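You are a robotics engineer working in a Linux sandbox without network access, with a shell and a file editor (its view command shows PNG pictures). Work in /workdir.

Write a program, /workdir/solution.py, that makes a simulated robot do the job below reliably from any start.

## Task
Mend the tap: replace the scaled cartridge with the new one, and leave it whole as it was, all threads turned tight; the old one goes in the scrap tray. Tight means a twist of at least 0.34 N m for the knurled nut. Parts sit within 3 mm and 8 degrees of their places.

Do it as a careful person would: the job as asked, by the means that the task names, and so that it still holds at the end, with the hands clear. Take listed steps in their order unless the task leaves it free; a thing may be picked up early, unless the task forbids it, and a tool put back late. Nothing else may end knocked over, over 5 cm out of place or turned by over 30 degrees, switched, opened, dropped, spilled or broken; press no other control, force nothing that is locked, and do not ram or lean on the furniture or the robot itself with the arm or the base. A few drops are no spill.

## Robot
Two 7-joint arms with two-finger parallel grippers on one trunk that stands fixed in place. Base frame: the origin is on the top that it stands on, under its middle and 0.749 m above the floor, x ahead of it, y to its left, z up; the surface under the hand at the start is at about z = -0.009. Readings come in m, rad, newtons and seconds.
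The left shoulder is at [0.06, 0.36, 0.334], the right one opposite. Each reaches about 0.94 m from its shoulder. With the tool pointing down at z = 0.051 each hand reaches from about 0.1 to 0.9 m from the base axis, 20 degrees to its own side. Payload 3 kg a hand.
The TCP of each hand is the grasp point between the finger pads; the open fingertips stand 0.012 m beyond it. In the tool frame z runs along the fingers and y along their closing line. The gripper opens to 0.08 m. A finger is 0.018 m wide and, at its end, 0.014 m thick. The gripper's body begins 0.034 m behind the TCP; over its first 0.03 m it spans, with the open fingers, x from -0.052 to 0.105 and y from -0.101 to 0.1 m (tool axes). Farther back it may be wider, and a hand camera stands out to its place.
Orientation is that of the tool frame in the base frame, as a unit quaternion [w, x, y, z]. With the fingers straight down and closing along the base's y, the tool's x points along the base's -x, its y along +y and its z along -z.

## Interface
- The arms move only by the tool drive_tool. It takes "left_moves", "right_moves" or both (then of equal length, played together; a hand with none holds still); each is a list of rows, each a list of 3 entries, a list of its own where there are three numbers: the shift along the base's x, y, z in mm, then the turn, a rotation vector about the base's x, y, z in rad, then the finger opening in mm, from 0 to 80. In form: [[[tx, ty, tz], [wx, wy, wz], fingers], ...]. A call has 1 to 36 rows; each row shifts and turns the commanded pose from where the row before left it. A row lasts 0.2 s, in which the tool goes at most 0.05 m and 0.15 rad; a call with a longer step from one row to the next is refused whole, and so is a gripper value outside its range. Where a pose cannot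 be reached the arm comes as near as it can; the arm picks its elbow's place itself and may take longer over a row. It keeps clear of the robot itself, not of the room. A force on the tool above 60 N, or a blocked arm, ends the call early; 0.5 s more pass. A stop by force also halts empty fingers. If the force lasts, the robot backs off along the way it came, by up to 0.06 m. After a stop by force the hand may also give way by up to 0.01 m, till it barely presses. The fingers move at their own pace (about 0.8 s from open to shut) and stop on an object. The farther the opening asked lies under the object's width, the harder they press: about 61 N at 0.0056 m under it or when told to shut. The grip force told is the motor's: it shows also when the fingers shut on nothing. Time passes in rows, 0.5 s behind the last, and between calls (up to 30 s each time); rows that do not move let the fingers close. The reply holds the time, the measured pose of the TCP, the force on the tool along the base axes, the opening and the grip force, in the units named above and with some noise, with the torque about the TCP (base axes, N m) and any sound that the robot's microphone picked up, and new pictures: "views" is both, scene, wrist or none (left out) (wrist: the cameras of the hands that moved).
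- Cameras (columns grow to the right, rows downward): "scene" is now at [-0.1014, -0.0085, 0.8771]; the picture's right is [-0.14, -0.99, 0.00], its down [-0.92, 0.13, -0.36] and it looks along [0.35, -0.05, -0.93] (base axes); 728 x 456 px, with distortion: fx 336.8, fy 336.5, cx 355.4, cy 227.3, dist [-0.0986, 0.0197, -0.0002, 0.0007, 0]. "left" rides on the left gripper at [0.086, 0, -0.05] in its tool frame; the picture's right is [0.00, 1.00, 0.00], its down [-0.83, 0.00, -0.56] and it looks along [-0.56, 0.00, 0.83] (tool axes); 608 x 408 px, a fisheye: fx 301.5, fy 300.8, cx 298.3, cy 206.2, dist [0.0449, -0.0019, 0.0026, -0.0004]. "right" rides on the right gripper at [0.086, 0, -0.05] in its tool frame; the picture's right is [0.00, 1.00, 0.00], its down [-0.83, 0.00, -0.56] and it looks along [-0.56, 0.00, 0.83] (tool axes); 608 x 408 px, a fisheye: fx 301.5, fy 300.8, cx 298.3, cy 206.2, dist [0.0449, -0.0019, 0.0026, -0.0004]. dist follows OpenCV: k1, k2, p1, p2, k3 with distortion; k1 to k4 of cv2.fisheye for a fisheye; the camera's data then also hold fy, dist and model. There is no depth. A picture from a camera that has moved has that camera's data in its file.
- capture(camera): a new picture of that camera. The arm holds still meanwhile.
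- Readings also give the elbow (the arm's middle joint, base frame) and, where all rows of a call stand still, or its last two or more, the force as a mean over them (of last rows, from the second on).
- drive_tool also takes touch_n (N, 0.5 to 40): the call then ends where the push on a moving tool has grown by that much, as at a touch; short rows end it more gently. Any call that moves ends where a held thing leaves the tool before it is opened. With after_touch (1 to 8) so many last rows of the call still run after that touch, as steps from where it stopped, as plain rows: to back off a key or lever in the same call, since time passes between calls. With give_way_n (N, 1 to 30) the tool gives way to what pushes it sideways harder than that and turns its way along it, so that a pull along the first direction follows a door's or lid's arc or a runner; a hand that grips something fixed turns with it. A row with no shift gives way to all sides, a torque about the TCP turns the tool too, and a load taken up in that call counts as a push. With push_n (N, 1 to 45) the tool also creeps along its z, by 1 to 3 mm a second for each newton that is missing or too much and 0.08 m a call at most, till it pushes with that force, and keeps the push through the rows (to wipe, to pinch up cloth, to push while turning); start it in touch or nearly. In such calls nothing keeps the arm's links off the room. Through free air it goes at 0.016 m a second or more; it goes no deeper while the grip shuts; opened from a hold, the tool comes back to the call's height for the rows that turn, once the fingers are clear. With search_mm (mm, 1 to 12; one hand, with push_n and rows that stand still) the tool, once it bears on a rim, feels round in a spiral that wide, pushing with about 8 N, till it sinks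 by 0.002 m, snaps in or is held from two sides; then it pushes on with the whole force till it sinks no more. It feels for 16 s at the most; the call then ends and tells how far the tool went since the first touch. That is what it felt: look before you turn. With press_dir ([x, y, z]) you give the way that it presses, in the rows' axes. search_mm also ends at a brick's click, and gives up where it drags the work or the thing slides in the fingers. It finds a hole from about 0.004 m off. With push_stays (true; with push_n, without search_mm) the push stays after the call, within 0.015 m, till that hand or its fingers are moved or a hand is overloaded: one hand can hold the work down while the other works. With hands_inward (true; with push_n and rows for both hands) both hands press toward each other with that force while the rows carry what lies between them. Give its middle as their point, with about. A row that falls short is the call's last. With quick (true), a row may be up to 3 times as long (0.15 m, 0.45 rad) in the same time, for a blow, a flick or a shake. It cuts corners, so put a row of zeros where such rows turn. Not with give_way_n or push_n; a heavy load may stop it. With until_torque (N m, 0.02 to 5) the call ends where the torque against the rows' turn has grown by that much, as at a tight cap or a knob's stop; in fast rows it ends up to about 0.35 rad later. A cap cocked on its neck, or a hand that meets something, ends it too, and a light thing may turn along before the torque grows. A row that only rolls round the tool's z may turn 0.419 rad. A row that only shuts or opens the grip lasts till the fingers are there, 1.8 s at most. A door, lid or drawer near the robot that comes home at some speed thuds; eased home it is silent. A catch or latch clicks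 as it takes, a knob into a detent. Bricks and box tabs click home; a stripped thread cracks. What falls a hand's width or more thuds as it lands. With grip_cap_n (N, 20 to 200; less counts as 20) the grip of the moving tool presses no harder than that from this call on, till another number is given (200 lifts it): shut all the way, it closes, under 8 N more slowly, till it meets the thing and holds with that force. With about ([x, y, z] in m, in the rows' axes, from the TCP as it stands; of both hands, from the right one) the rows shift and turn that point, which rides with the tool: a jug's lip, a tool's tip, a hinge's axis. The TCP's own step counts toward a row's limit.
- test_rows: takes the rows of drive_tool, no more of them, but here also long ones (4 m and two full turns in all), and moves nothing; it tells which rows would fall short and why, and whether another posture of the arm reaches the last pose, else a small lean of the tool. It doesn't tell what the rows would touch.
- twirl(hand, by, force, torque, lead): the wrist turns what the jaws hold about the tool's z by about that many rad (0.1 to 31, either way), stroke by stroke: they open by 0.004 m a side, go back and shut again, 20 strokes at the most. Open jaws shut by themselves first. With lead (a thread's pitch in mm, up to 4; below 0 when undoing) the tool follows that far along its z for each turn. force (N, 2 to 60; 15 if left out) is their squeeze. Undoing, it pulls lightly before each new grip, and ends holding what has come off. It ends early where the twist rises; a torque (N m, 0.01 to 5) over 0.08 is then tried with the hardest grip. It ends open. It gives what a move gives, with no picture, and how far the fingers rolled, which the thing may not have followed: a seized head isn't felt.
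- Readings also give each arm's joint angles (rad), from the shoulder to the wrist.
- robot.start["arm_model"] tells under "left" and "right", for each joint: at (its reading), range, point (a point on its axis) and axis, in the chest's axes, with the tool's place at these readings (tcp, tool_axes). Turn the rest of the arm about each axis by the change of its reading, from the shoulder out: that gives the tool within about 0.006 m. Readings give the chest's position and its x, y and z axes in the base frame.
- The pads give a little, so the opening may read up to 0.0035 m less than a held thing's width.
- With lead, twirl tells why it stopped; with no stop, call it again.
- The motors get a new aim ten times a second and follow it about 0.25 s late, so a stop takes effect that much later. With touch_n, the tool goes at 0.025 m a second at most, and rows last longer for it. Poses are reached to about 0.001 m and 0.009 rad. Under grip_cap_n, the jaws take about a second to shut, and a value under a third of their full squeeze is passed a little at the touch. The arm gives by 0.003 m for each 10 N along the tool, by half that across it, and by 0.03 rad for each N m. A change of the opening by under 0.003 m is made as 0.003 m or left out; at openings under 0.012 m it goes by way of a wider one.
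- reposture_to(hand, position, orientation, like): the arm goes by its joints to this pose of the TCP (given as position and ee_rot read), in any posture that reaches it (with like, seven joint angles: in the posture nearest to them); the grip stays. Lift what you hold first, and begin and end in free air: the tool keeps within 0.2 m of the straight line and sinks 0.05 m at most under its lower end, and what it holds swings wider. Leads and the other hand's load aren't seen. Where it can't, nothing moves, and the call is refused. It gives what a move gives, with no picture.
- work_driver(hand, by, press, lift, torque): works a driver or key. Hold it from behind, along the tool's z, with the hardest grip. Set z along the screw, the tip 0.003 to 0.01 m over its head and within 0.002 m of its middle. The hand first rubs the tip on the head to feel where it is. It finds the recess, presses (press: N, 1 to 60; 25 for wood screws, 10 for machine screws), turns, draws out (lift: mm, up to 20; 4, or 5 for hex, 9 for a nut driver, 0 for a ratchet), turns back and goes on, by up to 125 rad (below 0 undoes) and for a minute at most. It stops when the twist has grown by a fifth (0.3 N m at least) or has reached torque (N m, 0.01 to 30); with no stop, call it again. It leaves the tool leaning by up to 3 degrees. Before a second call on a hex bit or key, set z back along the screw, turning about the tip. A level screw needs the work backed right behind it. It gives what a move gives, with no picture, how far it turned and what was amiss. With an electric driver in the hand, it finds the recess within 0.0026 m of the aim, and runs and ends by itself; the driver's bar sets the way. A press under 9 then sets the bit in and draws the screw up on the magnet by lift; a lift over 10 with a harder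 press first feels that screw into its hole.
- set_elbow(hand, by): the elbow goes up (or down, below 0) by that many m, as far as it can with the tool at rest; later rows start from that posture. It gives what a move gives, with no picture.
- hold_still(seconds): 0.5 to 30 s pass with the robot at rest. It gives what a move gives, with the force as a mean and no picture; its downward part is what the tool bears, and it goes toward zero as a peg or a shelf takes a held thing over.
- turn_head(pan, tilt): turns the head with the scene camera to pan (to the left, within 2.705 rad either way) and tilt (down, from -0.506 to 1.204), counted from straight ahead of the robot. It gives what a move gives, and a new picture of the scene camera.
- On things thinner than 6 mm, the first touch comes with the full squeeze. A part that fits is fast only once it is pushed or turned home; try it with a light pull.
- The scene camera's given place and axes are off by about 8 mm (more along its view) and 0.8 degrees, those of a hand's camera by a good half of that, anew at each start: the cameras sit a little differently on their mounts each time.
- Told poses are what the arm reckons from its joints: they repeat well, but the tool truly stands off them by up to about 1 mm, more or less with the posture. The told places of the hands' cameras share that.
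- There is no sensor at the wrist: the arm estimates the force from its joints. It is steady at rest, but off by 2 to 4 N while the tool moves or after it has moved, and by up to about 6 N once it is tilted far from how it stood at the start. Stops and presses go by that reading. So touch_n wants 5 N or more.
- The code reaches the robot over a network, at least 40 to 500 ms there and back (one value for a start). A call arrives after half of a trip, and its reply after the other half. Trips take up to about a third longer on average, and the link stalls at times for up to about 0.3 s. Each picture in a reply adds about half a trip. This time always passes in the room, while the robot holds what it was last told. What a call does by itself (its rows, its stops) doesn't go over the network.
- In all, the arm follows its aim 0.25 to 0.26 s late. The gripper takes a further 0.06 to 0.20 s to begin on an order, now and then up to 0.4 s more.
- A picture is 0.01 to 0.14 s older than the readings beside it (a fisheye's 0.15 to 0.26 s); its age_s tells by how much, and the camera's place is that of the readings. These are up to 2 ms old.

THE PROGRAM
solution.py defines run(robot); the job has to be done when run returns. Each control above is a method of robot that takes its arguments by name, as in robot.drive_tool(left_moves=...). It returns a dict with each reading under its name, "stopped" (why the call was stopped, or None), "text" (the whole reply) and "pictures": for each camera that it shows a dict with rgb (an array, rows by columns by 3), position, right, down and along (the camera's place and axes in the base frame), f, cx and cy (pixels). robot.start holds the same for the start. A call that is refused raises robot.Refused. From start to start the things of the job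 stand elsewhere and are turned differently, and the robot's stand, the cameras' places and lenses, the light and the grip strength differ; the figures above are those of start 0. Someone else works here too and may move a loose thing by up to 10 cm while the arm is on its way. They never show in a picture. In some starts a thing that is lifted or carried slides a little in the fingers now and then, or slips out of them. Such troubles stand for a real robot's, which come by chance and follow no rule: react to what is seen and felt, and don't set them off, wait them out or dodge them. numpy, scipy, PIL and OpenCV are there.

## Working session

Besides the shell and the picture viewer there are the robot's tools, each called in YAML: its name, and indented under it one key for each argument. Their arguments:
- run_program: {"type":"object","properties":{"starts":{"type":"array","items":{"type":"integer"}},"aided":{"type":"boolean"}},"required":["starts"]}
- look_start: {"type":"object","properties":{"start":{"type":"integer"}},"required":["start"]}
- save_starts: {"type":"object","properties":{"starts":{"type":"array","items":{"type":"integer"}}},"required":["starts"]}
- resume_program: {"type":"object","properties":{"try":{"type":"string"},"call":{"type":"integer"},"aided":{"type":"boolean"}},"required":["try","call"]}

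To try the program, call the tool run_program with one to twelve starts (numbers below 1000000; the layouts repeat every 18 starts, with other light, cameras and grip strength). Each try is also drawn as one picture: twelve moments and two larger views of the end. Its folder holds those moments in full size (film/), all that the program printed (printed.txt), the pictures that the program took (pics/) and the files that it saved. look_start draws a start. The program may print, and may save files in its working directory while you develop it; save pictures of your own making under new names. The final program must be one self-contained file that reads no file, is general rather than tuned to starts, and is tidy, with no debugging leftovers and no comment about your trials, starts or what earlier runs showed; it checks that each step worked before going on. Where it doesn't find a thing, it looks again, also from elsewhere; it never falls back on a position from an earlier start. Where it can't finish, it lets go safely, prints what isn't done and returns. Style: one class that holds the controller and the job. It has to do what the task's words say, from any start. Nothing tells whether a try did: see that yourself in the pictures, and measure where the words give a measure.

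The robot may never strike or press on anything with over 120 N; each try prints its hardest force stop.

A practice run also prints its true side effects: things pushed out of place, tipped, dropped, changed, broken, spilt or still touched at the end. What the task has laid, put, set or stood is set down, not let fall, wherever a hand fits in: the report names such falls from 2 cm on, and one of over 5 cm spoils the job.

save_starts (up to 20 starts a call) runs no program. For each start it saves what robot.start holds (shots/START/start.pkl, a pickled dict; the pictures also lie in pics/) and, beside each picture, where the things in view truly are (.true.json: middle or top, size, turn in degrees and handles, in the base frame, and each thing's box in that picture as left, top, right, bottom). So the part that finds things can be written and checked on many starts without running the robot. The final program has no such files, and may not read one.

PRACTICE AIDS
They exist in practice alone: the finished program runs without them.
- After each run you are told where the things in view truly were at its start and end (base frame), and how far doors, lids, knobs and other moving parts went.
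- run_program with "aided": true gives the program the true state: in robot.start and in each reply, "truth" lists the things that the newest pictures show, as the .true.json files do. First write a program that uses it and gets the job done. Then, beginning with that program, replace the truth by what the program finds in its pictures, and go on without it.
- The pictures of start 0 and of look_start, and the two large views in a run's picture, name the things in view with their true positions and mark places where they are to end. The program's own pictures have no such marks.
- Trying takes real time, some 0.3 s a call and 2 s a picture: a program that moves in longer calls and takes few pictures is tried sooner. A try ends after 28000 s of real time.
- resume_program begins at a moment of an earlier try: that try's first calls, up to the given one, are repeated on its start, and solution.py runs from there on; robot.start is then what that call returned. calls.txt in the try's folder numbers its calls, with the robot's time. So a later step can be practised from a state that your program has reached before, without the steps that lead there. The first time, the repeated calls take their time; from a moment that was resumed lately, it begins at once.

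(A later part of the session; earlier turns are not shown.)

```bash
cd /workdir && cat src/c_see.py; cat dev/wrap.py
```

```text
# ---------------------------------------------------------------- pictures

MAP_STEP = 4.0
MAP = grid(np.arange(-100, 960, MAP_STEP), np.arange(-720, 660, MAP_STEP), [0.0])[:, :, 0]
WORK_AREA = (MAP[..., 0] > 0) & (MAP[..., 0] < 680) & (np.abs(MAP[..., 1]) < 520)


def told_camera(picture):
    axes = np.stack([picture["right"], picture["down"], picture["along"]], 1)
    return pose(1000 * np.array(picture["position"]), Rotation.from_matrix(axes).as_rotvec())


def view_of(picture):
    """A picture as brightness, redness and blueness, on log scales so that shade leaves the last two alone."""
    smooth = cv2.GaussianBlur(np.asarray(picture["rgb"], np.float32), (0, 0), 0.7)
    red, green, blue = np.moveaxis(np.log(smooth + 25), -1, 0)
    usable = np.zeros(red.shape, np.float32)
    usable[4:-4, 4:-4] = 1
    if picture["model"] == "fisheye":
        rows, columns = np.indices(red.shape)
        usable *= np.hypot(columns - picture["cx"], rows - picture["cy"]) < 1.08 * picture["f"]
    return Record(lens=picture, camera=told_camera(picture), usable=usable, edge_maps=None,
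                  tones=np.dstack([(red + green + blue) / 3, red - green, blue - green]))


def project(view, points):
    """Pixels of points that are given in the camera's frame."""
    lens = view.lens
    x, y, z = np.moveaxis(points, -1, 0)
    k = lens["dist"]
    if lens["model"] == "fisheye":
        radius = np.maximum(np.hypot(x, y), 1e-9)
        angle = np.arctan2(radius, z)
        gain = angle * np.polyval([*k[::-1], 1], np.minimum(angle, 1.5) ** 2) / radius
        u, v = x * gain, y * gain
    else:
        x, y = x / np.maximum(z, 1), y / np.maximum(z, 1)
        square = x * x + y * y
        gain = np.polyval([k[4], k[1], k[0], 1], square)
        u = x * gain + 2 * k[2] * x * y + k[3] * (square + 2 * x * x)
        v = y * gain + 2 * k[3] * x * y + k[2] * (square + 2 * y * y)
    return np.stack([lens["f"] * u + lens["cx"], lens["fy"] * v + lens["cy"]], -1)


def pixels_of(view, points):
    return project(view, apply(inverse(view.camera), points))


def sample(image, pixels):
    flat = pixels.reshape(len(pixels), -1, 2).astype(np.float32)
    values = cv2.remap(image, flat, None, cv2.INTER_LINEAR, borderMode=cv2.BORDER_REPLICATE)
    return values.reshape(pixels.shape[:-1] + image.shape[2:])


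def lookup(layer, points):
    """The values that a layer of the table's map has at the points."""
    return sample(layer, (points - MAP[0, 0])[..., 1::-1] / MAP_STEP)


def silhouette(view, shape, border):
    """The pixels that a shape in the base frame covers, with a border round them."""
    mask = np.zeros(view.usable.shape, np.uint8)
    for solid in shape:
        rims = apply(solid.frame, np.linspace(*corners(solid), 9)).reshape(-1, 3)
        points = apply(inverse(view.camera), np.r_[rims, skin([solid], 40)])
        points = points[points[:, 2] > 0]
        if len(points):
            cv2.fillConvexPoly(mask, cv2.convexHull(np.clip(project(view, points), -3000, 3000).astype(np.int32)), 1)
    return cv2.dilate(mask, np.ones((2 * border + 1,) * 2, np.uint8)) > 0


def table_map(view, height):
    """The picture laid out on a level plane, with its colours told against that of the table."""
    pixels = pixels_of(view, MAP + height * UP)
    tones, seen = sample(view.tones, pixels), sample(view.usable, pixels) > 0.9
    middle = seen & WORK_AREA
    known = tones[middle if middle.any() else ...].reshape(-1, 3)
    order = np.argsort(known[:, 1] - known[:, 2])
    light, red, blue = np.moveaxis(tones - np.median(known[order[:len(order) // 2]], 0), -1, 0)
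    warmth = red - blue
    bare = seen & (np.abs(cv2.blur(warmth, (3, 3))) < 0.13) & (np.abs(light) < 0.5)
    return Record(seen=seen, bare=bare, light=light, red=red * seen, warmth=warmth * seen)


def find_table(room):
    """The part of the map that the table covers, and the pose of the wall along its far edge."""
    _, labels, stats, _ = cv2.connectedComponentsWithStats((room > 12).astype(np.uint8))
    areas = stats[1:, cv2.CC_STAT_AREA]
    if not len(areas):
        raise RuntimeError("the table is not to be seen")
    bare = np.isin(labels, 1 + np.flatnonzero(areas > 0.15 * areas.max()))
    top = cv2.fillConvexPoly(np.zeros(room.shape, np.uint8), cv2.convexHull(cv2.findNonZero(bare.astype(np.uint8))), 1)
    edges = []
    for yaw in np.radians(range(-35, 36)):
        depths = MAP[bare] @ [np.cos(yaw), np.sin(yaw), 0]
        edges.append((np.sum(depths > depths.max() - 15), pose(turn=yaw * UP) @ pose((depths.max() + 12, 0, 0))))
    return cv2.erode(top, np.ones((9, 9)), borderValue=0), max(edges, key=lambda edge: edge[0])[1]


def best_stamp(patches, yaws):
    """Where on the table map the masks best fill their rectangles: (mask, x range, y range, weight) each."""
    size = int(max(np.hypot(np.abs(x).max(), np.abs(y).max()) for _, x, y, _ in patches) / MAP_STEP) + 1
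    offsets = MAP_STEP * grid(np.arange(-size, size + 1), np.arange(-size, size + 1), [0])[:, :, 0]
    found = []
    for yaw in yaws:
        u, v, _ = np.moveaxis(apply(pose(turn=(0, 0, -yaw)), offsets), -1, 0)
        score = 0
        for mask, x, y, weight in patches:
            kernel = ((u > x[0]) & (u < x[1]) & (v > y[0]) & (v < y[1])).astype(np.float32)
            score += weight * cv2.filter2D(mask.astype(np.float32), -1, kernel / kernel.sum(),
                                           borderType=cv2.BORDER_CONSTANT)
        found.append((score.max(), pose(MAP.reshape(-1, 3)[score.argmax()], (0, 0, yaw))))
    return max(found, key=lambda entry: entry[0])


def find_rectangle(mask, bare, half_length, half_width):
    """The pose of a rectangle of the mask with bare table round it, or None."""
    x, y = np.array([-half_length, half_length]), np.array([-half_width, half_width])
    mask, outer = mask & WORK_AREA, [-20, 20]
    score, place = best_stamp([(mask * 1.0 - 0.6 * bare, x, y, 1), (bare * 1.0 - 0.5 * mask, x + outer, y + outer, 1)],
                              np.radians(np.arange(0, 180, 3)))
    return place if score > 0.4 else None


def find_board(table):
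    return find_rectangle((table.warmth > 0.36) & (table.red < 0.44), table.bare, 75, 55)


def find_tray(table):
    return find_rectangle(table.red > 0.44, table.bare, 63, 48)


def find_leaflet(table):
    """The middle of the leaflet's lower edge, with x toward its back, or None."""
    paper = (table.warmth > 0.11) & (table.light > -0.15)
    score, place = best_stamp([(paper, (0, 60), (-215, 215), 1), (table.bare, (-30, 0), (-215, 215), 1),
                               (table.bare, (0, 40), (215, 290), 0.2), (table.bare, (0, 40), (-290, -215), 0.2)],
                              np.radians(np.arange(-50, 51, 2)))
    return place if score > 1.5 else None


def visible_edges(view, shape, place, covers=()):
    """Points and tangents, in the shape's frame, of those edges that the camera can see."""
    points, tangents = outline(shape, apply(inverse(place), view.camera[:3, 3]))
    there = apply(place, points)
    seen = sample(view.usable, pixels_of(view, there)) > 0.9
    seen[seen] = ~hidden(placed(shape, place) + list(covers), there[seen], view.camera[:3, 3])
    return points[seen], tangents[seen]


def traced(view, points, tangents):
    """Pixels and picture normals of edge points that are given in the camera's frame."""
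    pixels = project(view, points)
    along = unit(project(view, points + 0.1 * tangents) - pixels)
    return pixels, along[:, ::-1] * [1, -1]


def edge_maps(view):
    """For twelve directions: how clearly an edge with that normal runs by each pixel."""
    if view.edge_maps is None:
        tones = view.tones * np.float32([1, 1.5, 1.5])
        du, dv = cv2.Sobel(tones, -1, 1, 0) / 4, cv2.Sobel(tones, -1, 0, 1) / 4
        uu, uv, vv = (cv2.blur((a * b).sum(-1), (3, 3)) for a, b in ((du, du), (du, dv), (dv, dv)))
        faint = 0.04 ** 2 + 2 * np.percentile(uu + vv, 30)
        view.edge_maps = np.array([
            np.maximum(((uu - vv) * np.cos(angle) + 2 * uv * np.sin(angle)) / (uu + vv + faint), 0) ** 2 * view.usable
            for angle in np.arange(12) * np.pi / 6], np.float32)
    return view.edge_maps


def match(view, shape, places, ways, covers=()):
    """The best of the poses, each tried with shifts of up to the given vectors either way, and its score."""
    maps, best = edge_maps(view), (0.0, places[0])
    step = 2.5 * apart(view.camera, places[0]) / view.lens["f"]
    shares = grid(*(np.linspace(-1, 1, 2 * int(np.linalg.norm(way) / step) + 3) for way in ways))
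    shifts = shares.reshape(-1, len(ways)) @ np.array(ways, float)
    for place in places:
        points, tangents = visible_edges(view, shape, place, covers)
        if len(points) < 20:
            continue
        matrix = inverse(view.camera) @ place
        pixels, normals = traced(view, apply(matrix, points), tangents @ matrix[:3, :3].T)
        layer = np.rint(np.arctan2(normals[:, 1], normals[:, 0]) * 12 / np.pi).astype(int) % 12
        slopes = pixels_of(view, apply(place, points) + np.eye(3)[:, None]) - pixels
        moved = np.rint(pixels + np.tensordot(shifts, slopes, 1)).astype(int)
        columns, rows = np.moveaxis(np.clip(moved, 0, np.array(maps.shape[:0:-1]) - 1), -1, 0)
        scores = maps[layer, rows, columns].sum(1) / (len(points) + 15)
        if scores.max() > best[0]:
            best = scores.max(), shifted(place, shifts[scores.argmax()])
    return best


def clutter(view, known, top, level):
    """Points over the table's top where edges of all directions crowd outside of the known shape, the plainest first."""
    eye, points = view.camera[:3, 3], MAP + (level + 22) * UP
    over_top = lookup(top, eye + (points - eye) * (eye[2] - level) / (eye[2] - level - 22))
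    pixels, unknown = pixels_of(view, points), ~silhouette(view, known, 4)
    layers = (sample(cv2.blur(layer * unknown, (5, 5)) * view.usable, pixels) for layer in edge_maps(view)[::3])
    crowd = np.min([cv2.GaussianBlur(layer * over_top, (0, 0), 14 / MAP_STEP) for layer in layers], 0)
    peaks = (crowd == cv2.dilate(crowd, np.ones((11, 11)))) & (crowd > 0.012)
    return MAP[peaks][np.argsort(-crowd[peaks])]


def nearest_edges(view, pixels, normals, reach):
    """For each pixel: how far along its normal the likeliest edge lies, and how clear it is."""
    offsets = np.arange(-reach - 1.5, reach + 1.6, 0.5)
    along = np.array([-1.5, 0, 1.5])[:, None] * (normals[:, ::-1] * [1, -1])[:, None, None]
    tones = sample(view.tones, pixels[:, None, None] + offsets[:, None, None] * normals[:, None, None] + along).mean(2)
    strength = np.linalg.norm((tones[:, 4:] - tones[:, :-4]) * [1, 1.5, 1.5], axis=-1)
    before, middle, after = strength[:, :-2], strength[:, 1:-1], strength[:, 2:]
    merit = np.sqrt(middle) * np.exp(-0.5 * (offsets[3:-3] / (0.8 * reach)) ** 2)
    merit *= (middle >= before) & (middle > after)
    best = np.arange(len(pixels)), merit.argmax(1)
    a, b, c = before[best], middle[best], after[best]
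    fine = np.clip(0.25 * (c - a) / np.maximum(2 * b - a - c, 1e-9), -0.25, 0.25)
    return offsets[3:-3][best[1]] + fine, (merit[best] > 0) * b ** 2 / (b ** 2 + 0.07 ** 2)


def fit_edges(edges, spread, reaches):
    """Finds the parameters that lay model edges on those of the pictures.

    edges(parameters) gives (view, points, tangents, placing) entries, where
    placing(parameters) is the matrix from the points' frame to the camera's.
    spread tells how far from 0 each parameter is likely to be. Also gives the
    share of the points that found an edge.
    """
    spread = np.asarray(spread, float)
    x, support = np.zeros(len(spread)), []
    for reach in reaches:
        entries = [entry for entry in edges(x * spread) if len(entry[1])]
        for _ in range(3):
            normal, pull, support = np.eye(len(x)), -x, [0] * 10
            for view, points, tangents, placing in entries:
                matrix = placing(x * spread)
                pixels, normals = traced(view, apply(matrix, points), tangents @ matrix[:3, :3].T)
                miss, clear = nearest_edges(view, pixels, normals, reach)
                nudged = np.array([apply(placing((x + step) * spread), points) for step in 1e-3 * np.eye(len(x))])
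                slopes = ((project(view, nudged) - pixels) * normals).sum(-1) / 1e-3
                weights = clear / (1 + (miss / (0.35 * reach)) ** 2)
                normal = normal + (slopes * weights) @ slopes.T
                pull = pull + (slopes * weights) @ miss
                support.extend(clear * (np.abs(miss) < 1))
            x = x + np.linalg.solve(normal, pull)
    return x * spread, np.mean(support)


def fit_pose(views, shape, start, spread, covers=(), frame=None, reaches=(4, 2.5, 2)):
    """Refines a pose by shifts along and turns about the axes of frame; gives it with its support."""
    frame = pose(start[:3, 3]) if frame is None else frame

    def place(x):
        return frame @ pose(x[:3], x[3:]) @ inverse(frame) @ start

    def edges(x):
        return [(view, *visible_edges(view, shape, place(x), covers),
                 lambda x, view=view: inverse(view.camera) @ place(x)) for view in views]

    change, support = fit_edges(edges, spread, reaches)
    return place(change), support


def find_mount(view, opening):
    """The hand camera's mount, roughly: where it must sit to show the dark finger pads as it does."""
    shifts = grid(*[np.arange(-18, 18.1, 1.2)] * 3).reshape(-1, 1, 3)

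    def brightness(*patches):
        points = np.concatenate([grid(*patch).reshape(-1, 3) for patch in patches]) + [0, opening / 2, 0]
        points = np.r_[points, points * [1, -1, 1]]
        return sample(view.tones[..., 0], project(view, apply(inverse(CAMERA_MOUNT), points - shifts)))

    pads = brightness(([9], [2, 7.5], [-3, 2, 8]), ([-8, 0], [2, 5], [-4.5]), ([-4], [0.5], [-2, 4]))
    around = brightness(([9], [10.5, 12], [-2, 2, 7]), ([9], [2, 7], [11]), ([-10], [2, 5], [-6.5]), ([-7], [-2], [-2, 4]))
    contrast = np.minimum(around - pads.mean(1, keepdims=True), 0.5).mean(1) - pads.std(1)
    return shifted(CAMERA_MOUNT, shifts[contrast.argmax(), 0])


def calibrate(sightings, mount, site, scale, reaches):
    """Finds the hand camera's mount and the tap's place and size together.

    sightings pairs each view with the shape, in the tap's frame, that it shows.
    """
    def mounted(x):
        return mount @ pose(x[:3], x[3:6])

    def sited(x):
        return site @ pose(x[6:9], (0, 0, x[9]))

    def edges(x):
        entries = []
        for view, shape in sightings:
            view.camera = view.tool @ mounted(x)
            entries.append((view, *pad_edges(view.opening), lambda x: inverse(mounted(x))))
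            entries.append((view, *visible_edges(view, scaled(shape, scale), sited(x)),
                            lambda x, view=view: inverse(view.tool @ mounted(x)) @ sited(x)
                            @ np.diag([1 + x[10]] * 3 + [1])))
        return entries

    change, support = fit_edges(edges, [2, 2, 2, 0.008, 0.008, 0.008, 5, 5, 5, 0.03, 0.03], reaches)
    return mounted(change), sited(change), scale * (1 + change[10]), support




# ================= development logging (not part of the final program)
import pickle as _pk, time as _tm, traceback as _tb, sys as _sys
np.set_printoptions(precision=2, suppress=True, linewidth=200)
_S = Record(n=0, job=None, truth={}, fits=[], hook=None, said=set())
_print, _log = print, open('log.txt', 'w')
def print(*a):
    _print(*a, file=_log); _log.flush()
    line = ' '.join(map(str, a))[:110]
    if str(a[0]).startswith(('Trouble', 'Not done', 'cpu', 'The nut')) and line not in _S.said and not (a[0] == 'Not done:' and 'nd' in _S.said): _print(line); _S.said |= {line, 'nd' if a[0] == 'Not done:' else ''}
def _p6(T): return np.r_[T[:3, 3], np.degrees([yaw_of(T), lean_of(T)])].round(1).tolist()
class _Spy:
    def __init__(s, r): s._r = r; s.start = r.start; s.Refused = r.Refused
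    def __getattr__(s, name):
        f = getattr(s._r, name)
        def call(**kw):
            r = f(**kw)
            who = '>'.join(x.name for x in _tb.extract_stack() if hasattr(TapMender, x.name) and x.name not in ('work', 'drive', 'bring', 'manage'))
            extra = [l[:150] for l in r['text'].split('\n') if l and not l.startswith(('left_', 'right_', 'chest', 'head', 'clock', 'truth', 'left joints', 'right joints', 'stops so far', 'picture', 'right:', 'scene:'))]
            extra = [e.split('; the commanded')[0].replace('(right hand)', '') for e in extra]
            if name == 'test_rows':
                if 'every row' not in r['text']: print('   test', who, extra)
            elif 'right_position' in r:
                w, x, y, z = r['right_ee_rot']; T = pose(1000 * np.array(r['right_position']), Rotation.from_quat([x, y, z, w]).as_rotvec())
                print('%6.1f %s %s h%.1f l%.1f F%s Tz%.2f w%.1f %s' % (r['clock'], who, T[:3, 3].round(1).tolist(), np.degrees(heading_of(T)), 180 - np.degrees(lean_of(T)), r['right_force'], r['right_wrist_torque'][2], 1000 * r['right_gripper_width'], (extra or '') if 'travel' not in who and 'straighten' not in who else (r['right_joint angles'], extra)))
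            for e in extra:
                if name != 'test_rows' and ('leant' in e or 'limit' in e or 'thud' in e or 'blocked' in e): print('Trouble* %.0f' % r['clock'], who[-30:], e)
            if r.get('truth'): _S.truth = {t['name']: t for t in r['truth'] if isinstance(t, dict)}
            _sys.stdout.flush()
            return r
        return call
_view_of, _fit_pose, _match, _calibrate, _look = view_of, fit_pose, match, calibrate, TapMender.look
def view_of(p):
    v = _view_of(p); v.n = _S.n; _S.n += 1
    if p['model'] != 'fisheye': _dump(v)
    return v
def _dump(v):
    j = _S.job
    st = {k: getattr(j, k) for k in ('mount', 'site', 'scale', 'tray', 'leaflet', 'in_hand', 'room', 'top', 'wall', 'attempt')}
    st['parts'] = [(p.pose, p.where) for p in j.parts]
    who = [x.name for x in _tb.extract_stack() if hasattr(TapMender, x.name)]
    _pk.dump(dict(pic=v.lens, tool=getattr(v, 'tool', None), opening=getattr(v, 'opening', None), state=st, truth=_S.truth, who=who, part=getattr(_S, 'part', None)), open('v%03d.pkl' % v.n, 'wb'))
def _look2(s): v = _look(s); _dump(v); return v
TapMender.look = _look2
_NAMES = {'lever': 'tap lever', 'stop ring': 'scald stop ring', 'old cartridge': 'scaled cartridge'}
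def _name(shape): return next((p.name for p in _S.job.parts if p.shape is shape), '?')
def match(view, shape, *a, **k):
    r = _match(view, shape, *a, **k); print('   match v%d %s %.2f %s' % (view.n, _name(shape), r[0], _p6(r[1]))); return r
def fit_pose(views, shape, start, spread, covers=(), **k):
    r = _fit_pose(views, shape, start, spread, covers, **k); n = _name(shape); t = _S.truth.get(_NAMES.get(n, n))
    print('   fit v%d %s %.2f %s' % (views[0].n, n, r[1], _p6(r[0])), ('TRUE', t['centre'], t['foot_top_z'][0], t['yaw'], t['tilt']) if t else '')
    _S.fits.append((views[0].n, n, shape, r[0], r[1], views[0].camera)); _pk.dump(_S.fits, open('fits.pkl', 'wb')); return r
def calibrate(*a):
    r = _calibrate(*a); d = inverse(CAMERA_MOUNT) @ r[0]
    print('   CAL mount', r[0][:3, 3] - CAMERA_MOUNT[:3, 3], np.degrees(turn_between(pose(), d)), 'site', np.r_[r[1][:3, 3], np.degrees(yaw_of(r[1]))], 'scale %.4f support %.2f' % r[2:]); return r
_cg, _bring = TapMender.check_grip, TapMender.bring
def _cg2(s, v):
    a = s.in_hand; r = _cg(s, v); b = s.in_hand
    print('   GRIP %s moved %s turned %s' % (s.held.name, (b @ inverse(a))[:3, 3], np.degrees(turn_between(a, b)))); return r
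TapMender.check_grip = _cg2
_sf = TapMender.set_fingers
def _sf2(s, o, **k):
    _sf(s, o, **k)
    if k: print('   grip force', s.reading['right_gripper_force'])
    if k and _tb.extract_stack()[-2].name == 'pick' and s.reading.get('truth') is not None or k and _tb.extract_stack()[-2].name == 'pick' and _S.truth: s.look()
TapMender.set_fingers = _sf2
def _bring2(s, part, goal): _S.part = part.name; return _bring(s, part, goal)
TapMender.bring = _bring2
def run(robot):
    t = _tm.process_time(); _S.job = TapMender(_Spy(robot))
    (_S.hook or TapMender.work)(_S.job)
    print('cpu %.0f s, pictures %d' % (_tm.process_time() - t, _S.n))
```

```bash
cd /workdir && ls runs | tail -14; ls runs/035_start23 | head -30; grep -n "slipped\|Trouble" runs/035_start23/log.txt | head -30; cat dev/lib.py dev/t3.py dev/ed.py dev/ctx.sh dev/callat.sh dev/arm.py
```

```text
033_start9
034_start12
035_start19
035_start20
035_start21
035_start22
035_start23
035_start24
035_start25
035_start26
035_start29
035_start31
035_start32
035_start35
calls.txt
film
film.png
fits.pkl
log.txt
pics
printed.txt
solution.py
v000.pkl
v001.pkl
v002.pkl
v003.pkl
v004.pkl
v005.pkl
v006.pkl
v007.pkl
v008.pkl
v009.pkl
v010.pkl
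v011.pkl
v012.pkl
v013.pkl
v014.pkl
v015.pkl
v016.pkl
v017.pkl
v018.pkl
v019.pkl
v020.pkl
v021.pkl
318:Trouble: the new cartridge slipped out of the fingers
379:Trouble: the hand can't get at the new cartridge
430:Trouble: the hand can't get at the new cartridge
497:Trouble: the hand can't get at the new cartridge
522:Trouble: the hand can't get at the new cartridge
537:Trouble: the hand can't get at the new cartridge
552:Trouble: the hand can't get at the new cartridge
625:Trouble: the hand can't get at the new cartridge
644:Trouble: the hand can't get at the new cartridge
695:Trouble: the hand can't get at the new cartridge
768:Trouble: the hand can't get at the new cartridge
825:Trouble: the hand can't get at the new cartridge
827:Trouble: the hand was stopped on its way up
import sys,glob,pickle,json,time,os
exec(compile(''.join(open(f).read() for f in sorted(glob.glob('/workdir/src/*.py'))),'/workdir/build/plain.py','exec'))
np.set_printoptions(precision=2,suppress=True,linewidth=190)
def sheet(ims,out,cols=4):
    ims=list(ims)
    while len(ims)%cols: ims.append(ims[0]*0)
    cv2.imwrite(out,np.vstack([np.hstack(ims[i:i+cols]) for i in range(0,len(ims),cols)])[...,::-1])
def overlay(v,shape,T,covers=(),size=320,pad=14,text=''):
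    P=visible_edges(v,shape,T,covers)[0]; p=pixels_of(v,apply(T,P)) if len(P) else np.array([[0,0],[608,408.]])
    c=(p.min(0)+p.max(0))/2; k=size/((p.max(0)-p.min(0)).max()+2*pad); k=-k if v.lens['model']=='fisheye' else k
    A=np.array([[k,0,size/2-k*c[0]],[0,k,size/2-k*c[1]]]); im=cv2.warpAffine(np.asarray(v.lens['rgb']),A,(size,size),flags=cv2.INTER_CUBIC)
    for q in p@A[:,:2].T+A[:,2]: cv2.circle(im,(int(q[0]*16),int(q[1]*16)),12,(0,255,0),-1,cv2.LINE_AA,4)
    cv2.putText(im,text,(2,12),0,0.42,(255,255,0),1,cv2.LINE_AA)
    return im
def P6(T): return np.r_[T[:3,3],np.degrees([yaw_of(T),lean_of(T)])]
def load(f):
    d=pickle.load(open(f,'rb')); v=view_of(d['pic']); v.d=d; v.f=f; v.who=d['who']; v.truth=d['truth']; v.state=d['state']; v.part=d['part']
    if d['tool'] is not None:
        v.tool,v.opening=d['tool'],d['opening']; v.camera=v.tool@d['state']['mount']
        v.usable[silhouette(v,placed(fingers(v.opening),v.tool),2)]=0
    return v
def who(f): return pickle.load(open(f,'rb'))['who']
def files(run): return sorted(glob.glob(f'/workdir/runs/{run}/v*.pkl'))
def last_state(run): return pickle.load(open(files(run)[-1],'rb'))['state']
def draw(v,items,k=1.0):
    im=cv2.resize(np.asarray(v.lens['rgb']),None,fx=k,fy=k,interpolation=cv2.INTER_CUBIC)
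    for P,col in items:
        if len(P):
            for q in (pixels_of(v,P)+0.5)*k-0.5: cv2.circle(im,(int(q[0]*16),int(q[1]*16)),12,col,-1,cv2.LINE_AA,4)
    return np.ascontiguousarray(im[::-1,::-1]) if v.lens['model']=='fisheye' else im
NAMES={'lever': 'tap lever', 'stop ring': 'scald stop ring', 'old cartridge': 'scaled cartridge'}
ORDER=['lever','dome cover','stop ring','knurled nut','old cartridge','new cartridge']
GOOD=['018_start1','018_start2']+[f'019_start{s}' for s in (0,3,4,6,7,8,17)]
def index(runs):
    out=[]
    for run in runs:
        c=f'/workdir/runs/{run}/index.pk'
        if not os.path.exists(c):
            L=[]
            for f in files(run):
                d=pickle.load(open(f,'rb')); d.pop('pic'); d['state'].pop('room',0); d['state'].pop('top',0); L.append(dict(d,f=f,run=run))
            pickle.dump(L,open(c,'wb'))
        out+=pickle.load(open(c,'rb'))
    return out
def part_of(name,scale): return parts_at(scale)[ORDER.index(name)]
def true_pose(truth,name,scale):
    t=truth.get(NAMES.get(name,name))
    if not t: return None
    c=np.array(t['centre'])*1000; off={'lever':(34,0,17),'dome cover':(0,0,22.5),'stop ring':(0,0,4.25),'knurled nut':(0,0,13.6)}.get(name,(0,0,38.7))
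    return pose(c,(0,0,np.radians(t['yaw'])))@pose(turn=(0,np.radians(t['tilt'])*(name=='lever'),0))@pose(-np.array(off)*scale)
exec(open('dev/lib.py').read())
def job_of(f):
    v=load(f); j=TapMender(Record(start=None)); st=v.state
    for k in st: k!='parts' and setattr(j,k,st[k])
    j.place_tap(j.site,j.scale)
    if j.top is None or j.top.shape!=MAP.shape[:2] or int(f.split('/')[-2][:3])<33:
        sc=next(x for x in map(load,files(f.split('/')[-2])[:4]) if x.lens['model']!='fisheye'); t=table_map(sc,j.site[2,3])
        j.room=MAP_STEP * cv2.distanceTransform(cv2.medianBlur(t.bare.astype(np.uint8), 3), cv2.DIST_L2, 5); j.top,j.wall=find_table(j.room)
    for p,(T,w) in zip(j.parts,st['parts']): p.pose,p.where=T,w
    j.held=next((p for p in j.parts if p.where=='hand'),None)
    return j,v
if __name__=='__main__':
    j,v=job_of('runs/019_start0/v054.pkl'); print(v.who,j.held.name,P6(j.leaflet),P6(j.tray),[(p.name,p.where,P6(p.pose)) for p in j.parts])
    for h in (0,30,60,100,150,200,250,300):
        T=raised(v.tool,h); print(h,j.is_clear([T],50,13), distance(placed(LEAFLET,j.leaflet),apply(T,skin(HAND,14))).min())
        w=wrist_of(T); print(w, distance(placed(LEAFLET,j.leaflet),w))
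def sub(f,a,b,n=1):
    f='/workdir/'+f; s=open(f).read(); assert s.count(a)==n,(f,a,s.count(a)); open(f,'w').write(s.replace(a,b))
def swap(f,name,new):
    """replace a def (module level or method) by name"""
    import ast
    f='/workdir/'+f; s=open(f).read(); L=s.split('\n'); n=[x for x in ast.walk(ast.parse(s)) if isinstance(x,ast.FunctionDef) and x.name==name]; assert len(n)==1,(name,len(n))
    L[n[0].lineno-1:n[0].end_lineno+(0 if new.strip() else 1)]=new.strip('\n').split('\n') if new.strip() else []; open(f,'w').write('\n'.join(L))
#!/bin/bash
# ctx.sh run pattern before after
grep -v '   match\|   test' /workdir/runs/$1/log.txt | grep -m${5:-1} -B$3 -A$4 "$2" | sed 's/the force on the tool changed by as much as was asked/touch/; s/(\[[^]]*\], \[\])//; s/pick>approach>/p>a>/' | cut -c1-200
#!/bin/bash
# callat.sh run clock
grep " $2 s " /workdir/runs/$1/calls.txt
exec(open('dev/lib.py').read())
import re
DH=[(0,0,0),(0,0,-90),(0,316,90),(82.5,0,90),(-82.5,384,-90),(0,0,90),(88,0,90)]
S=pickle.load(open('shots/0/start.pkl','rb')); AM=S['arm_model']['right']
def fk(q):
    J=[dict(point=p,axis=a,at=t) for p,a,t in zip(AM['point'],AM['axis'],AM['at'])]
    T=pose((0,0,334)); out=[]
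    for j,a in zip(J,q):
        p=np.array(j['point'])*1000; ax=np.array(j['axis']); out.append((apply(T,p),T[:3,:3]@ax)); T=T@pose(p,ax*(a-j['at']))@pose(-p)
    return out,apply(T,np.array(AM['tcp'])*1000)
if __name__=='__main__':
  for run in sorted(glob.glob('runs/'+sys.argv[1])):
    st=last_state(run[5:]); tr=pickle.load(open(files(run[5:])[1],'rb'))['truth'].get('mixer tap leaflet'); worst=[]
    if tr:
        W,D,H=np.array(tr['size'])*1000; L=pose(np.array(tr['centre'])*1000,(0,0,np.radians(tr['yaw']+90)))@pose((-D/2,0,-H/2))
        leaf=placed([block((0,3),(-W/2,W/2),(0,H/np.cos(.56)),frame=pose(turn=(0,.56,0)))],L)
    for l in open(run+'/log.txt'):
        m=re.match(r'\s*([\d.]+) (\S+) (\[.*?\]) h(\S+) l(\S+) .*\((\[.*?\]),',l)
        if not m or float(m[5])>2: continue
        q=eval(m[6]); o,t=fk(q); T=tool_pose(eval(m[3]),np.radians(float(m[4]))); w,ax=o[5]; F=forearm_of(T); ax=ax*np.sign(ax@(F[1]-F[0])); up=unit(o[3][0]-w)
        P=np.array([w,w+75*ax,w+100*up,w+100*up+75*ax])
        worst.append((np.linalg.norm(w-F[0]),np.linalg.norm(P[1]-F[1]),distance(leaf,P).min()-55 if tr else 0,distance(placed(LEAFLET,st['leaflet']),F).min()-70,(o[3][0]-SHOULDER)@unit(F[1]-F[0]),float(m[1])))
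    worst=np.array(worst); print(run,'wrist err, bulge err',worst[:,:2].max(0),'min true gap',worst[worst[:,2].argmin(),2:],'elbow left',worst[:,4].min(),worst[:,4].max())
```

View /workdir/runs/035_start23/film.png

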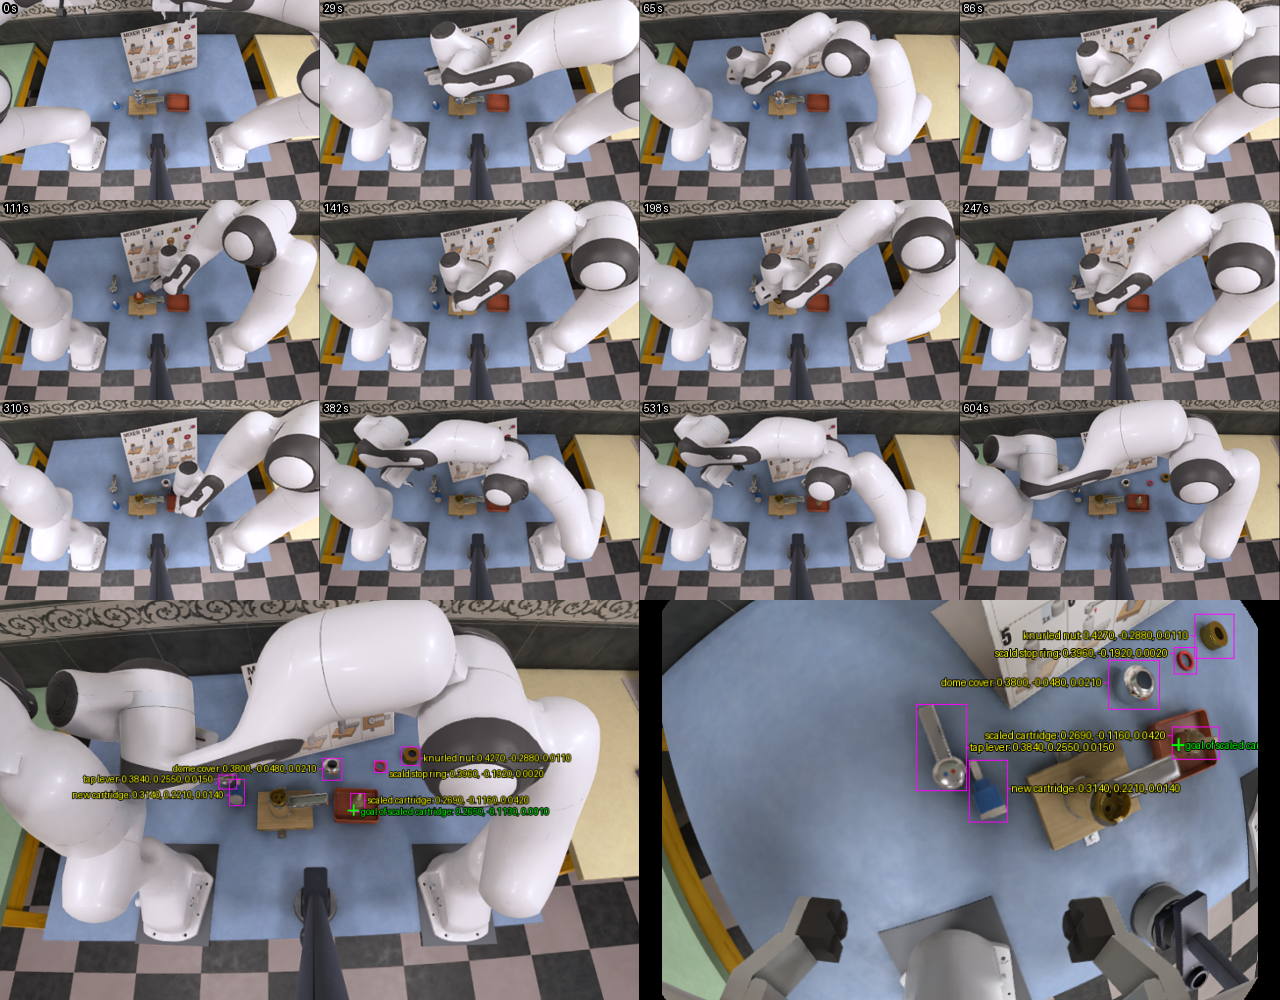

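```bash
cd /workdir && ls dev; cat dev/t7.py; echo ------; cat dev/t9.py; echo -----; cat dev/slides.py; python3 dev/slides.py '03[35]*' 2>&1 | tail -40
```

```text
a_geom.py
arm.py
ba.py
ba2.py
ba3.pk
ba3.py
base.py
cal012.npy
callat.sh
ctx.sh
e1.py
e10.py
e11.py
e12.py
e13.py
e2.py
e3.py
e4.py
e5.py
e6.py
e7.py
e8.py
e9.py
ed.py
lib.py
m1.py
m2.py
m3.py
m4.py
m5.py
m6.py
meas.py
s1.py
s2.py
sheet.py
slides.py
t1.py
t2.py
t3.py
t4.py
t5.py
t6.py
t7.py
t8.py
t9.py
wrap.py
__name__='x'
exec(open('dev/t3.py').read())
_f=TapMender.fit_on_ground; M=[]
def f(s,*a): r=_f(s,*a); M.append(round(float(r[0]),2)); return r
TapMender.fit_on_ground=f
_m=match; SC=[]
def match(*a): r=_m(*a); SC.append(round(float(r[0]),2)); return r
I=index(GOOD)
for run in GOOD:
    j,_=job_of(files(run)[5]); v=load(files(run)[0]); old=j.new.pose; j.new.where='lost'; M.clear()
    _,rough=match(v,scaled(WHOLE_TAP,j.scale),[j.site],[(40,0,0),(0,40,0)]); v.camera=shifted(v.camera,j.site[:3,3]-rough[:3,3])
    t=time.time(); ok=j.spot([j.new],v); print(run,ok,M,round(apart(old,j.new.pose)),round(time.time()-t,1),end=' tray ')
    SC.clear(); t0=j.tray; print(j.spot_tray(v),SC,round(apart(t0,j.tray)),end=' | ')
    for d in I:
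        if d['run']==run and d['part']=='old cartridge' and 'set_down' in d['who']:
            j,v=job_of(d['f']); SC.clear(); t0=j.tray; ok=j.spot_tray(v); tr=d['truth'].get('scrap'); print(ok,SC,round(apart(t0,j.tray)),tr and (j.tray[:2,3]-np.array(tr['top'][:2])*1000),end=' | ')
    print()
------
exec(open('dev/lib.py').read())
for s in range(36):
    v=view_of(pickle.load(open(f'shots/{s}/start.pkl','rb'))['pictures']['scene']); t=table_map(v,-5)
    room=MAP_STEP * cv2.distanceTransform(cv2.medianBlur(t.bare.astype(np.uint8), 3), cv2.DIST_L2, 5)
    l=find_leaflet(t); b=find_board(table_map(v,15)); tr=find_tray(table_map(v,15)); T={x['name']:x for x in json.load(open(glob.glob(f'shots/{s}/pics/*scene.true.json')[0]))['things']}
    print(s,P6(find_table(room)[1])[[0,1,3]], 'leaf',apply(inverse(l),np.array(T['mixer tap leaflet']['centre'])*1000)[:2],'board',round(aside(np.array(T['dome cover']['centre'])*1000,b)),'tray',np.array(T['scrap']['top'])*1000,tr is not None and round(aside(np.array(T['scrap']['top'])*1000,tr)))
-----
exec(open('dev/lib.py').read())
N={'lever': 'tap lever', 'stop ring': 'scald stop ring', 'old cartridge': 'scaled cartridge'}
for run in sorted(glob.glob('runs/'+sys.argv[1])):
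    ref=None; pos={}
    for f in files(run[5:]):
        d=pickle.load(open(f,'rb'))
        if d['tool'] is None: continue
        for k,t in d['truth'].items():
            c=np.array(t.get('centre') or t.get('top'))*1000
            if k in pos and k!=N.get(d['part'],d['part']) and np.linalg.norm(c-pos[k])>6 or k in pos and 'approach' in d['who'] and np.linalg.norm(c-pos[k])>6: print(run,f[-8:],'MOVED',k,c-pos[k],d['part'],d['who'][-3:],t.get('tilt'))
            pos[k]=c
        t=d['truth'].get(N.get(d['part'],d['part']))
        if not t: continue
        rel=apply(inverse(d['tool']),np.array(t['centre'])*1000)
        if d['who'][-1]=='pick': ref=rel,t['tilt']
        elif 'carry_over' in d['who'] and ref and (np.linalg.norm(rel-ref[0])>1.5 or t['tilt']>3): print(run,f[-8:],'SLIDE',d['part'],rel-ref[0],ref[1],t['tilt'])
runs/033_start10 v025.pkl SLIDE knurled nut [ 1.9   0.21 -6.8 ] 0 0
runs/033_start11 v027.pkl SLIDE knurled nut [-0.21 -0.16 -3.5 ] 0 0
runs/033_start11 v056.pkl SLIDE dome cover [-0.68  0.19  4.4 ] 0 0
runs/033_start12 v025.pkl SLIDE knurled nut [ 0.54  0.02 -2.4 ] 0 0
runs/033_start15 v013.pkl SLIDE dome cover [ 0.51 -0.72  1.3 ] 0 0
runs/033_start15 v025.pkl SLIDE knurled nut [ 1.12  0.1  -2.2 ] 0 0
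runs/033_start15 v051.pkl MOVED mixer tap leaflet [23.  8.  0.] knurled nut ['manage', 'bring', 'pick'] 0
runs/033_start16 v025.pkl SLIDE knurled nut [ 0.63 -0.16 -3.5 ] 0 0
runs/033_start16 v040.pkl MOVED knurled nut [-51.  55.   0.] knurled nut ['bring', 'pick', 'approach'] 0
runs/033_start6 v013.pkl SLIDE dome cover [ 0.23  0.95 -1.5 ] 0 0
runs/033_start6 v025.pkl SLIDE knurled nut [-1.29  0.13 -3.8 ] 0 0
runs/033_start6 v047.pkl SLIDE knurled nut [ 1.58 -0.71  0.  ] 0 0
runs/033_start9 v013.pkl SLIDE dome cover [0.29 0.34 2.7 ] 0 0
runs/033_start9 v025.pkl SLIDE knurled nut [-0.08  0.14 -4.19] 0 1
runs/035_start19 v008.pkl SLIDE lever [ 0.26  1.16 -0.02] 2 4
runs/035_start19 v025.pkl SLIDE stop ring [-2.39  0.67  7.37] 0 2
runs/035_start19 v030.pkl SLIDE knurled nut [-0.27  0.59 -2.7 ] 0 0
runs/035_start20 v008.pkl SLIDE lever [-0.23 -0.07 -0.22] 3 4
runs/035_start20 v025.pkl SLIDE knurled nut [ 0.1   0.24 -4.5 ] 0 0
runs/035_start21 v025.pkl SLIDE knurled nut [-0.38  0.67 -4.7 ] 0 0
runs/035_start22 v025.pkl SLIDE knurled nut [ 1.1  -0.12 -3.3 ] 0 1
runs/035_start22 v046.pkl SLIDE stop ring [ 1.41 -0.58  0.6 ] 0 0
runs/035_start23 v025.pkl SLIDE knurled nut [-0.51 -0.81 -1.7 ] 0 0
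runs/035_start23 v038.pkl MOVED new cartridge [ 72.  -4. -24.] new cartridge ['bring', 'pick', 'approach'] 103
runs/035_start24 v025.pkl SLIDE knurled nut [ 0.64  0.17 -3.3 ] 0 0
runs/035_start24 v047.pkl SLIDE knurled nut [-0.84 -0.16  3.39] 0 0
runs/035_start24 v057.pkl SLIDE dome cover [-0.04  0.66  2.9 ] 0 0
runs/035_start25 v025.pkl SLIDE knurled nut [-1.41 -0.07 -6.01] 0 0
runs/035_start26 v025.pkl SLIDE knurled nut [ 0.38  0.59 -6.1 ] 0 0
runs/035_start26 v027.pkl MOVED tap lever [ 9. 51.  0.] knurled nut ['bring', 'set_down', 'leave'] 0
runs/035_start29 v008.pkl SLIDE lever [-0.54  0.14  0.57] 2 4
runs/035_start29 v020.pkl SLIDE stop ring [-0.46 -0.99  1.11] 0 3
runs/035_start29 v025.pkl SLIDE knurled nut [-0.08 -0.6  -2.8 ] 0 0
runs/035_start29 v030.pkl SLIDE old cartridge [ 0.64 -1.8   0.41] 0 0
runs/035_start31 v025.pkl SLIDE knurled nut [ 0.27 -0.72 -3.2 ] 0 0
runs/035_start32 v027.pkl SLIDE knurled nut [-1.07  0.62 -4.3 ] 0 0
runs/035_start32 v044.pkl MOVED knurled nut [41. 15.  0.] knurled nut ['bring', 'pick', 'approach'] 0
runs/035_start35 v025.pkl SLIDE knurled nut [-0.21  0.3  -3.79] 0 1
```

```bash
cd /workdir && for r in $(grep -l "slipped out" runs/*/log.txt); do echo $r; grep -v '   match\|   test' $r | grep -m1 -B6 "slipped out" | cut -c1-220; done; tail -qn1 runs/03[35]*/log.txt; for r in runs/03[35]*; do tail -n1 $r/calls.txt | cut -c1-40; done
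```

```text
runs/019_start3/log.txt
 219.5 pick>unscrew>regrip_nut>move [268.3, 113.9, 128.3] h11.1 l0.3 F[1.8, 0.0, -0.2] Tz-0.05 w58.5 
 221.2 pick>unscrew>regrip_nut>set_fingers [268.3, 114.6, 128.3] h11.1 l0.4 F[2.0, -0.4, -0.8] Tz-0.03 w47.6 
 224.2 pick>unscrew [268.4, 114.7, 129.4] h-148.1 l0.3 F[0.3, -0.8, -0.5] Tz-0.06 w47.6 
 225.1 pick>unscrew [268.4, 114.1, 132.9] h-148.3 l0.3 F[0.0, -0.6, -0.4] Tz-0.04 w47.6 
 225.9 look [268.1, 114.2, 132.8] h-148.3 l0.3 F[0.0, -0.7, -0.6] Tz-0.02 w47.6 
 227.6 lift_clear>rise>move [269.2, 114.1, 185.5] h-148.4 l0.0 F[-0.4, -0.4, -1.2] Tz0.00 w10.9 ['stopped in row 5 : the held thing left the tool']
Trying again: the knurled nut slipped out of the fingers
runs/019_start4/log.txt
   fit v32 knurled nut 0.60 [396.3, 153.7, -8.2, 119.8, 0.0] ('TRUE', [0.396, 0.152, 0.006], -0.008, 84.0, 0)
 294.7 pick>move [396.6, 153.8, 67.8] h79.9 l0.5 F[0.3, -1.1, 1.3] Tz-0.02 w71.8 
 297.3 pick>lower>move [396.7, 153.4, 19.4] h79.9 l0.2 F[0.8, -2.3, 0.8] Tz-0.01 w71.8 
 299.1 pick>set_fingers [396.8, 153.3, 19.5] h79.9 l0.2 F[0.8, -2.1, 1.0] Tz-0.01 w47.0 
 299.9 look [396.8, 153.3, 19.5] h79.9 l0.2 F[0.9, -2.1, 1.1] Tz-0.01 w47.0 
 301.2 lift_clear>rise>move [396.4, 153.2, 49.2] h80.0 l0.1 F[1.5, -2.7, 1.7] Tz0.17 w34.4 ['stopped in row 3 : the held thing left the tool']
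Trying again: the knurled nut slipped out of the fingers
runs/024_start0/log.txt
   grip force 16.2
  90.6 pick>look [195.7, 39.3, 116.7] h95.9 l0.1 F[1.9, 0.9, -0.1] Tz0.08 w51.4 
  92.1 pick>rise>move [196.0, 38.9, 132.5] h95.9 l0.1 F[2.5, 0.7, -1.1] Tz-0.14 w51.4 ['heard: pop']
  93.9 lift_clear>rise>move [195.1, 38.7, 202.6] h96.2 l0.3 F[3.5, 1.6, -2.5] Tz-0.11 w51.4 
  99.4 set_down>carry_over>travel [524.8, -199.5, 260.4] h79.8 l0.5 F[1.4, 0.7, 1.2] Tz-0.10 w39.6 ([0.342, -0.079, -0.01, 2.363, -0.002, 0.848, -1.059], ['heard: thud', 'stopped in row 22 : the held thing left the tool'
 100.7 set_down>carry_over>travel>let_go>set_fingers [524.6, -199.3, 260.2] h79.8 l0.5 F[1.5, 0.9, -0.1] Tz-0.07 w75.9 ([0.342, -0.079, -0.01, 2.363, -0.002, 0.848, -1.059], [])
Trouble: the dome cover slipped out of the fingers
runs/035_start19/log.txt
 156.8 pick>lower>move [268.6, 83.0, 126.1] h100.1 l0.2 F[0.3, 0.4, 1.3] Tz0.16 w56.6 
 159.2 pick>set_fingers [268.6, 82.9, 126.1] h100.2 l0.1 F[0.1, 0.1, 0.6] Tz0.06 w33.1 
   grip force 17.6
 160.4 pick>look [268.6, 82.9, 126.1] h100.2 l0.1 F[0.0, 0.2, 0.5] Tz0.05 w33.1 
 162.6 pick>take>rise>move [269.0, 82.2, 141.5] h100.3 l0.0 F[0.9, 0.1, -1.1] Tz-0.14 w25.5 ['stopped in row 5 : the held thing left the tool']
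 164.1 pick>take>rise>move>let_go>set_fingers [269.1, 82.2, 141.4] h100.3 l0.0 F[0.9, 0.1, -1.0] Tz-0.14 w56.6 
Trouble: the stop ring slipped out of the fingers
runs/035_start23/log.txt
   grip force 45.0
 345.8 pick>look [242.0, 225.4, 63.8] h21.6 l20.0 F[-0.4, -0.6, 0.4] Tz0.24 w10.1 
 347.6 pick>take>rise>move [241.9, 225.3, 79.3] h21.6 l20.0 F[-0.2, -0.3, -1.0] Tz-0.01 w10.1 
 348.7 lift_clear>rise>move [241.8, 225.0, 94.0] h21.6 l20.0 F[1.2, 1.5, -0.4] Tz0.04 w10.1 
 350.9 set_down>carry_over>travel [241.3, 225.2, 194.7] h21.5 l20.2 F[0.2, -0.3, -1.4] Tz-0.03 w0.0 ([1.042, 0.482, 0.18, 1.744, 0.194, 1.168, 0.738], ['stopped in row 5 : the held thing left the tool'])
 352.1 set_down>carry_over>travel>let_go>set_fingers [241.2, 225.3, 194.8] h21.5 l20.2 F[1.0, -0.6, -0.9] Tz0.04 w34.1 ([1.042, 0.482, 0.18, 1.744, 0.194, 1.168, 0.738], [])
Trouble: the new cartridge slipped out of the fingers
runs/035_start32/log.txt
 366.9 pick>look [396.5, 224.9, 33.3] h120.2 l0.2 F[-0.9, -1.2, -0.3] Tz0.15 w51.4 
 368.6 pick>take>rise>move [396.2, 224.9, 49.4] h120.2 l0.3 F[-0.8, 0.0, -1.2] Tz0.06 w51.4 
 369.7 lift_clear>rise>move [396.4, 225.0, 63.1] h120.2 l0.2 F[-0.8, 0.4, -1.4] Tz-0.13 w51.4 
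 371.9 insert>carry_over>travel [396.7, 224.6, 199.4] h120.3 l0.1 F[-0.4, 0.6, 0.8] Tz0.03 w0.0 ([0.976, 0.518, 0.084, 1.689, -0.051, 0.932, -1.019], ['heard: thud', 'stopped in row 6 : the held thing left the tool'])
Trouble* 372 insert>carry_over>travel heard: thud
 373.6 insert>carry_over>travel>let_go>set_fingers [396.6, 224.8, 199.6] h120.3 l0.2 F[-0.7, 0.7, 0.8] Tz0.03 w75.5 ([0.976, 0.518, 0.084, 1.689, -0.051, 0.932, -1.019], [])
Trouble: the knurled nut slipped out of the fingers
cpu 41 s, pictures 66
cpu 38 s, pictures 64
cpu 35 s, pictures 60
cpu 45 s, pictures 70
cpu 36 s, pictures 61
cpu 40 s, pictures 65
cpu 42 s, pictures 59
cpu 38 s, pictures 65
cpu 39 s, pictures 60
cpu 48 s, pictures 61
cpu 39 s, pictures 59
cpu 132 s, pictures 70
cpu 46 s, pictures 65
cpu 39 s, pictures 60
cpu 63 s, pictures 67
cpu 41 s, pictures 60
cpu 40 s, pictures 60
cpu 41 s, pictures 65
cpu 39 s, pictures 60
334 678.9 s drive_tool
338 631.2 s drive_tool
296 589.8 s drive_tool
327 689.1 s drive_tool
301 662.2 s drive_tool
373 840.7 s drive_tool
308 645.4 s drive_tool
335 747.6 s drive_tool
328 642.5 s drive_tool
336 690.4 s drive_tool
311 723.3 s drive_tool
411 604.2 s drive_tool
337 750.5 s drive_tool
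323 702.3 s drive_tool
437 714.4 s drive_tool
339 753.6 s drive_tool
302 613.7 s drive_tool
323 638.7 s drive_tool
320 646.0 s drive_tool
```

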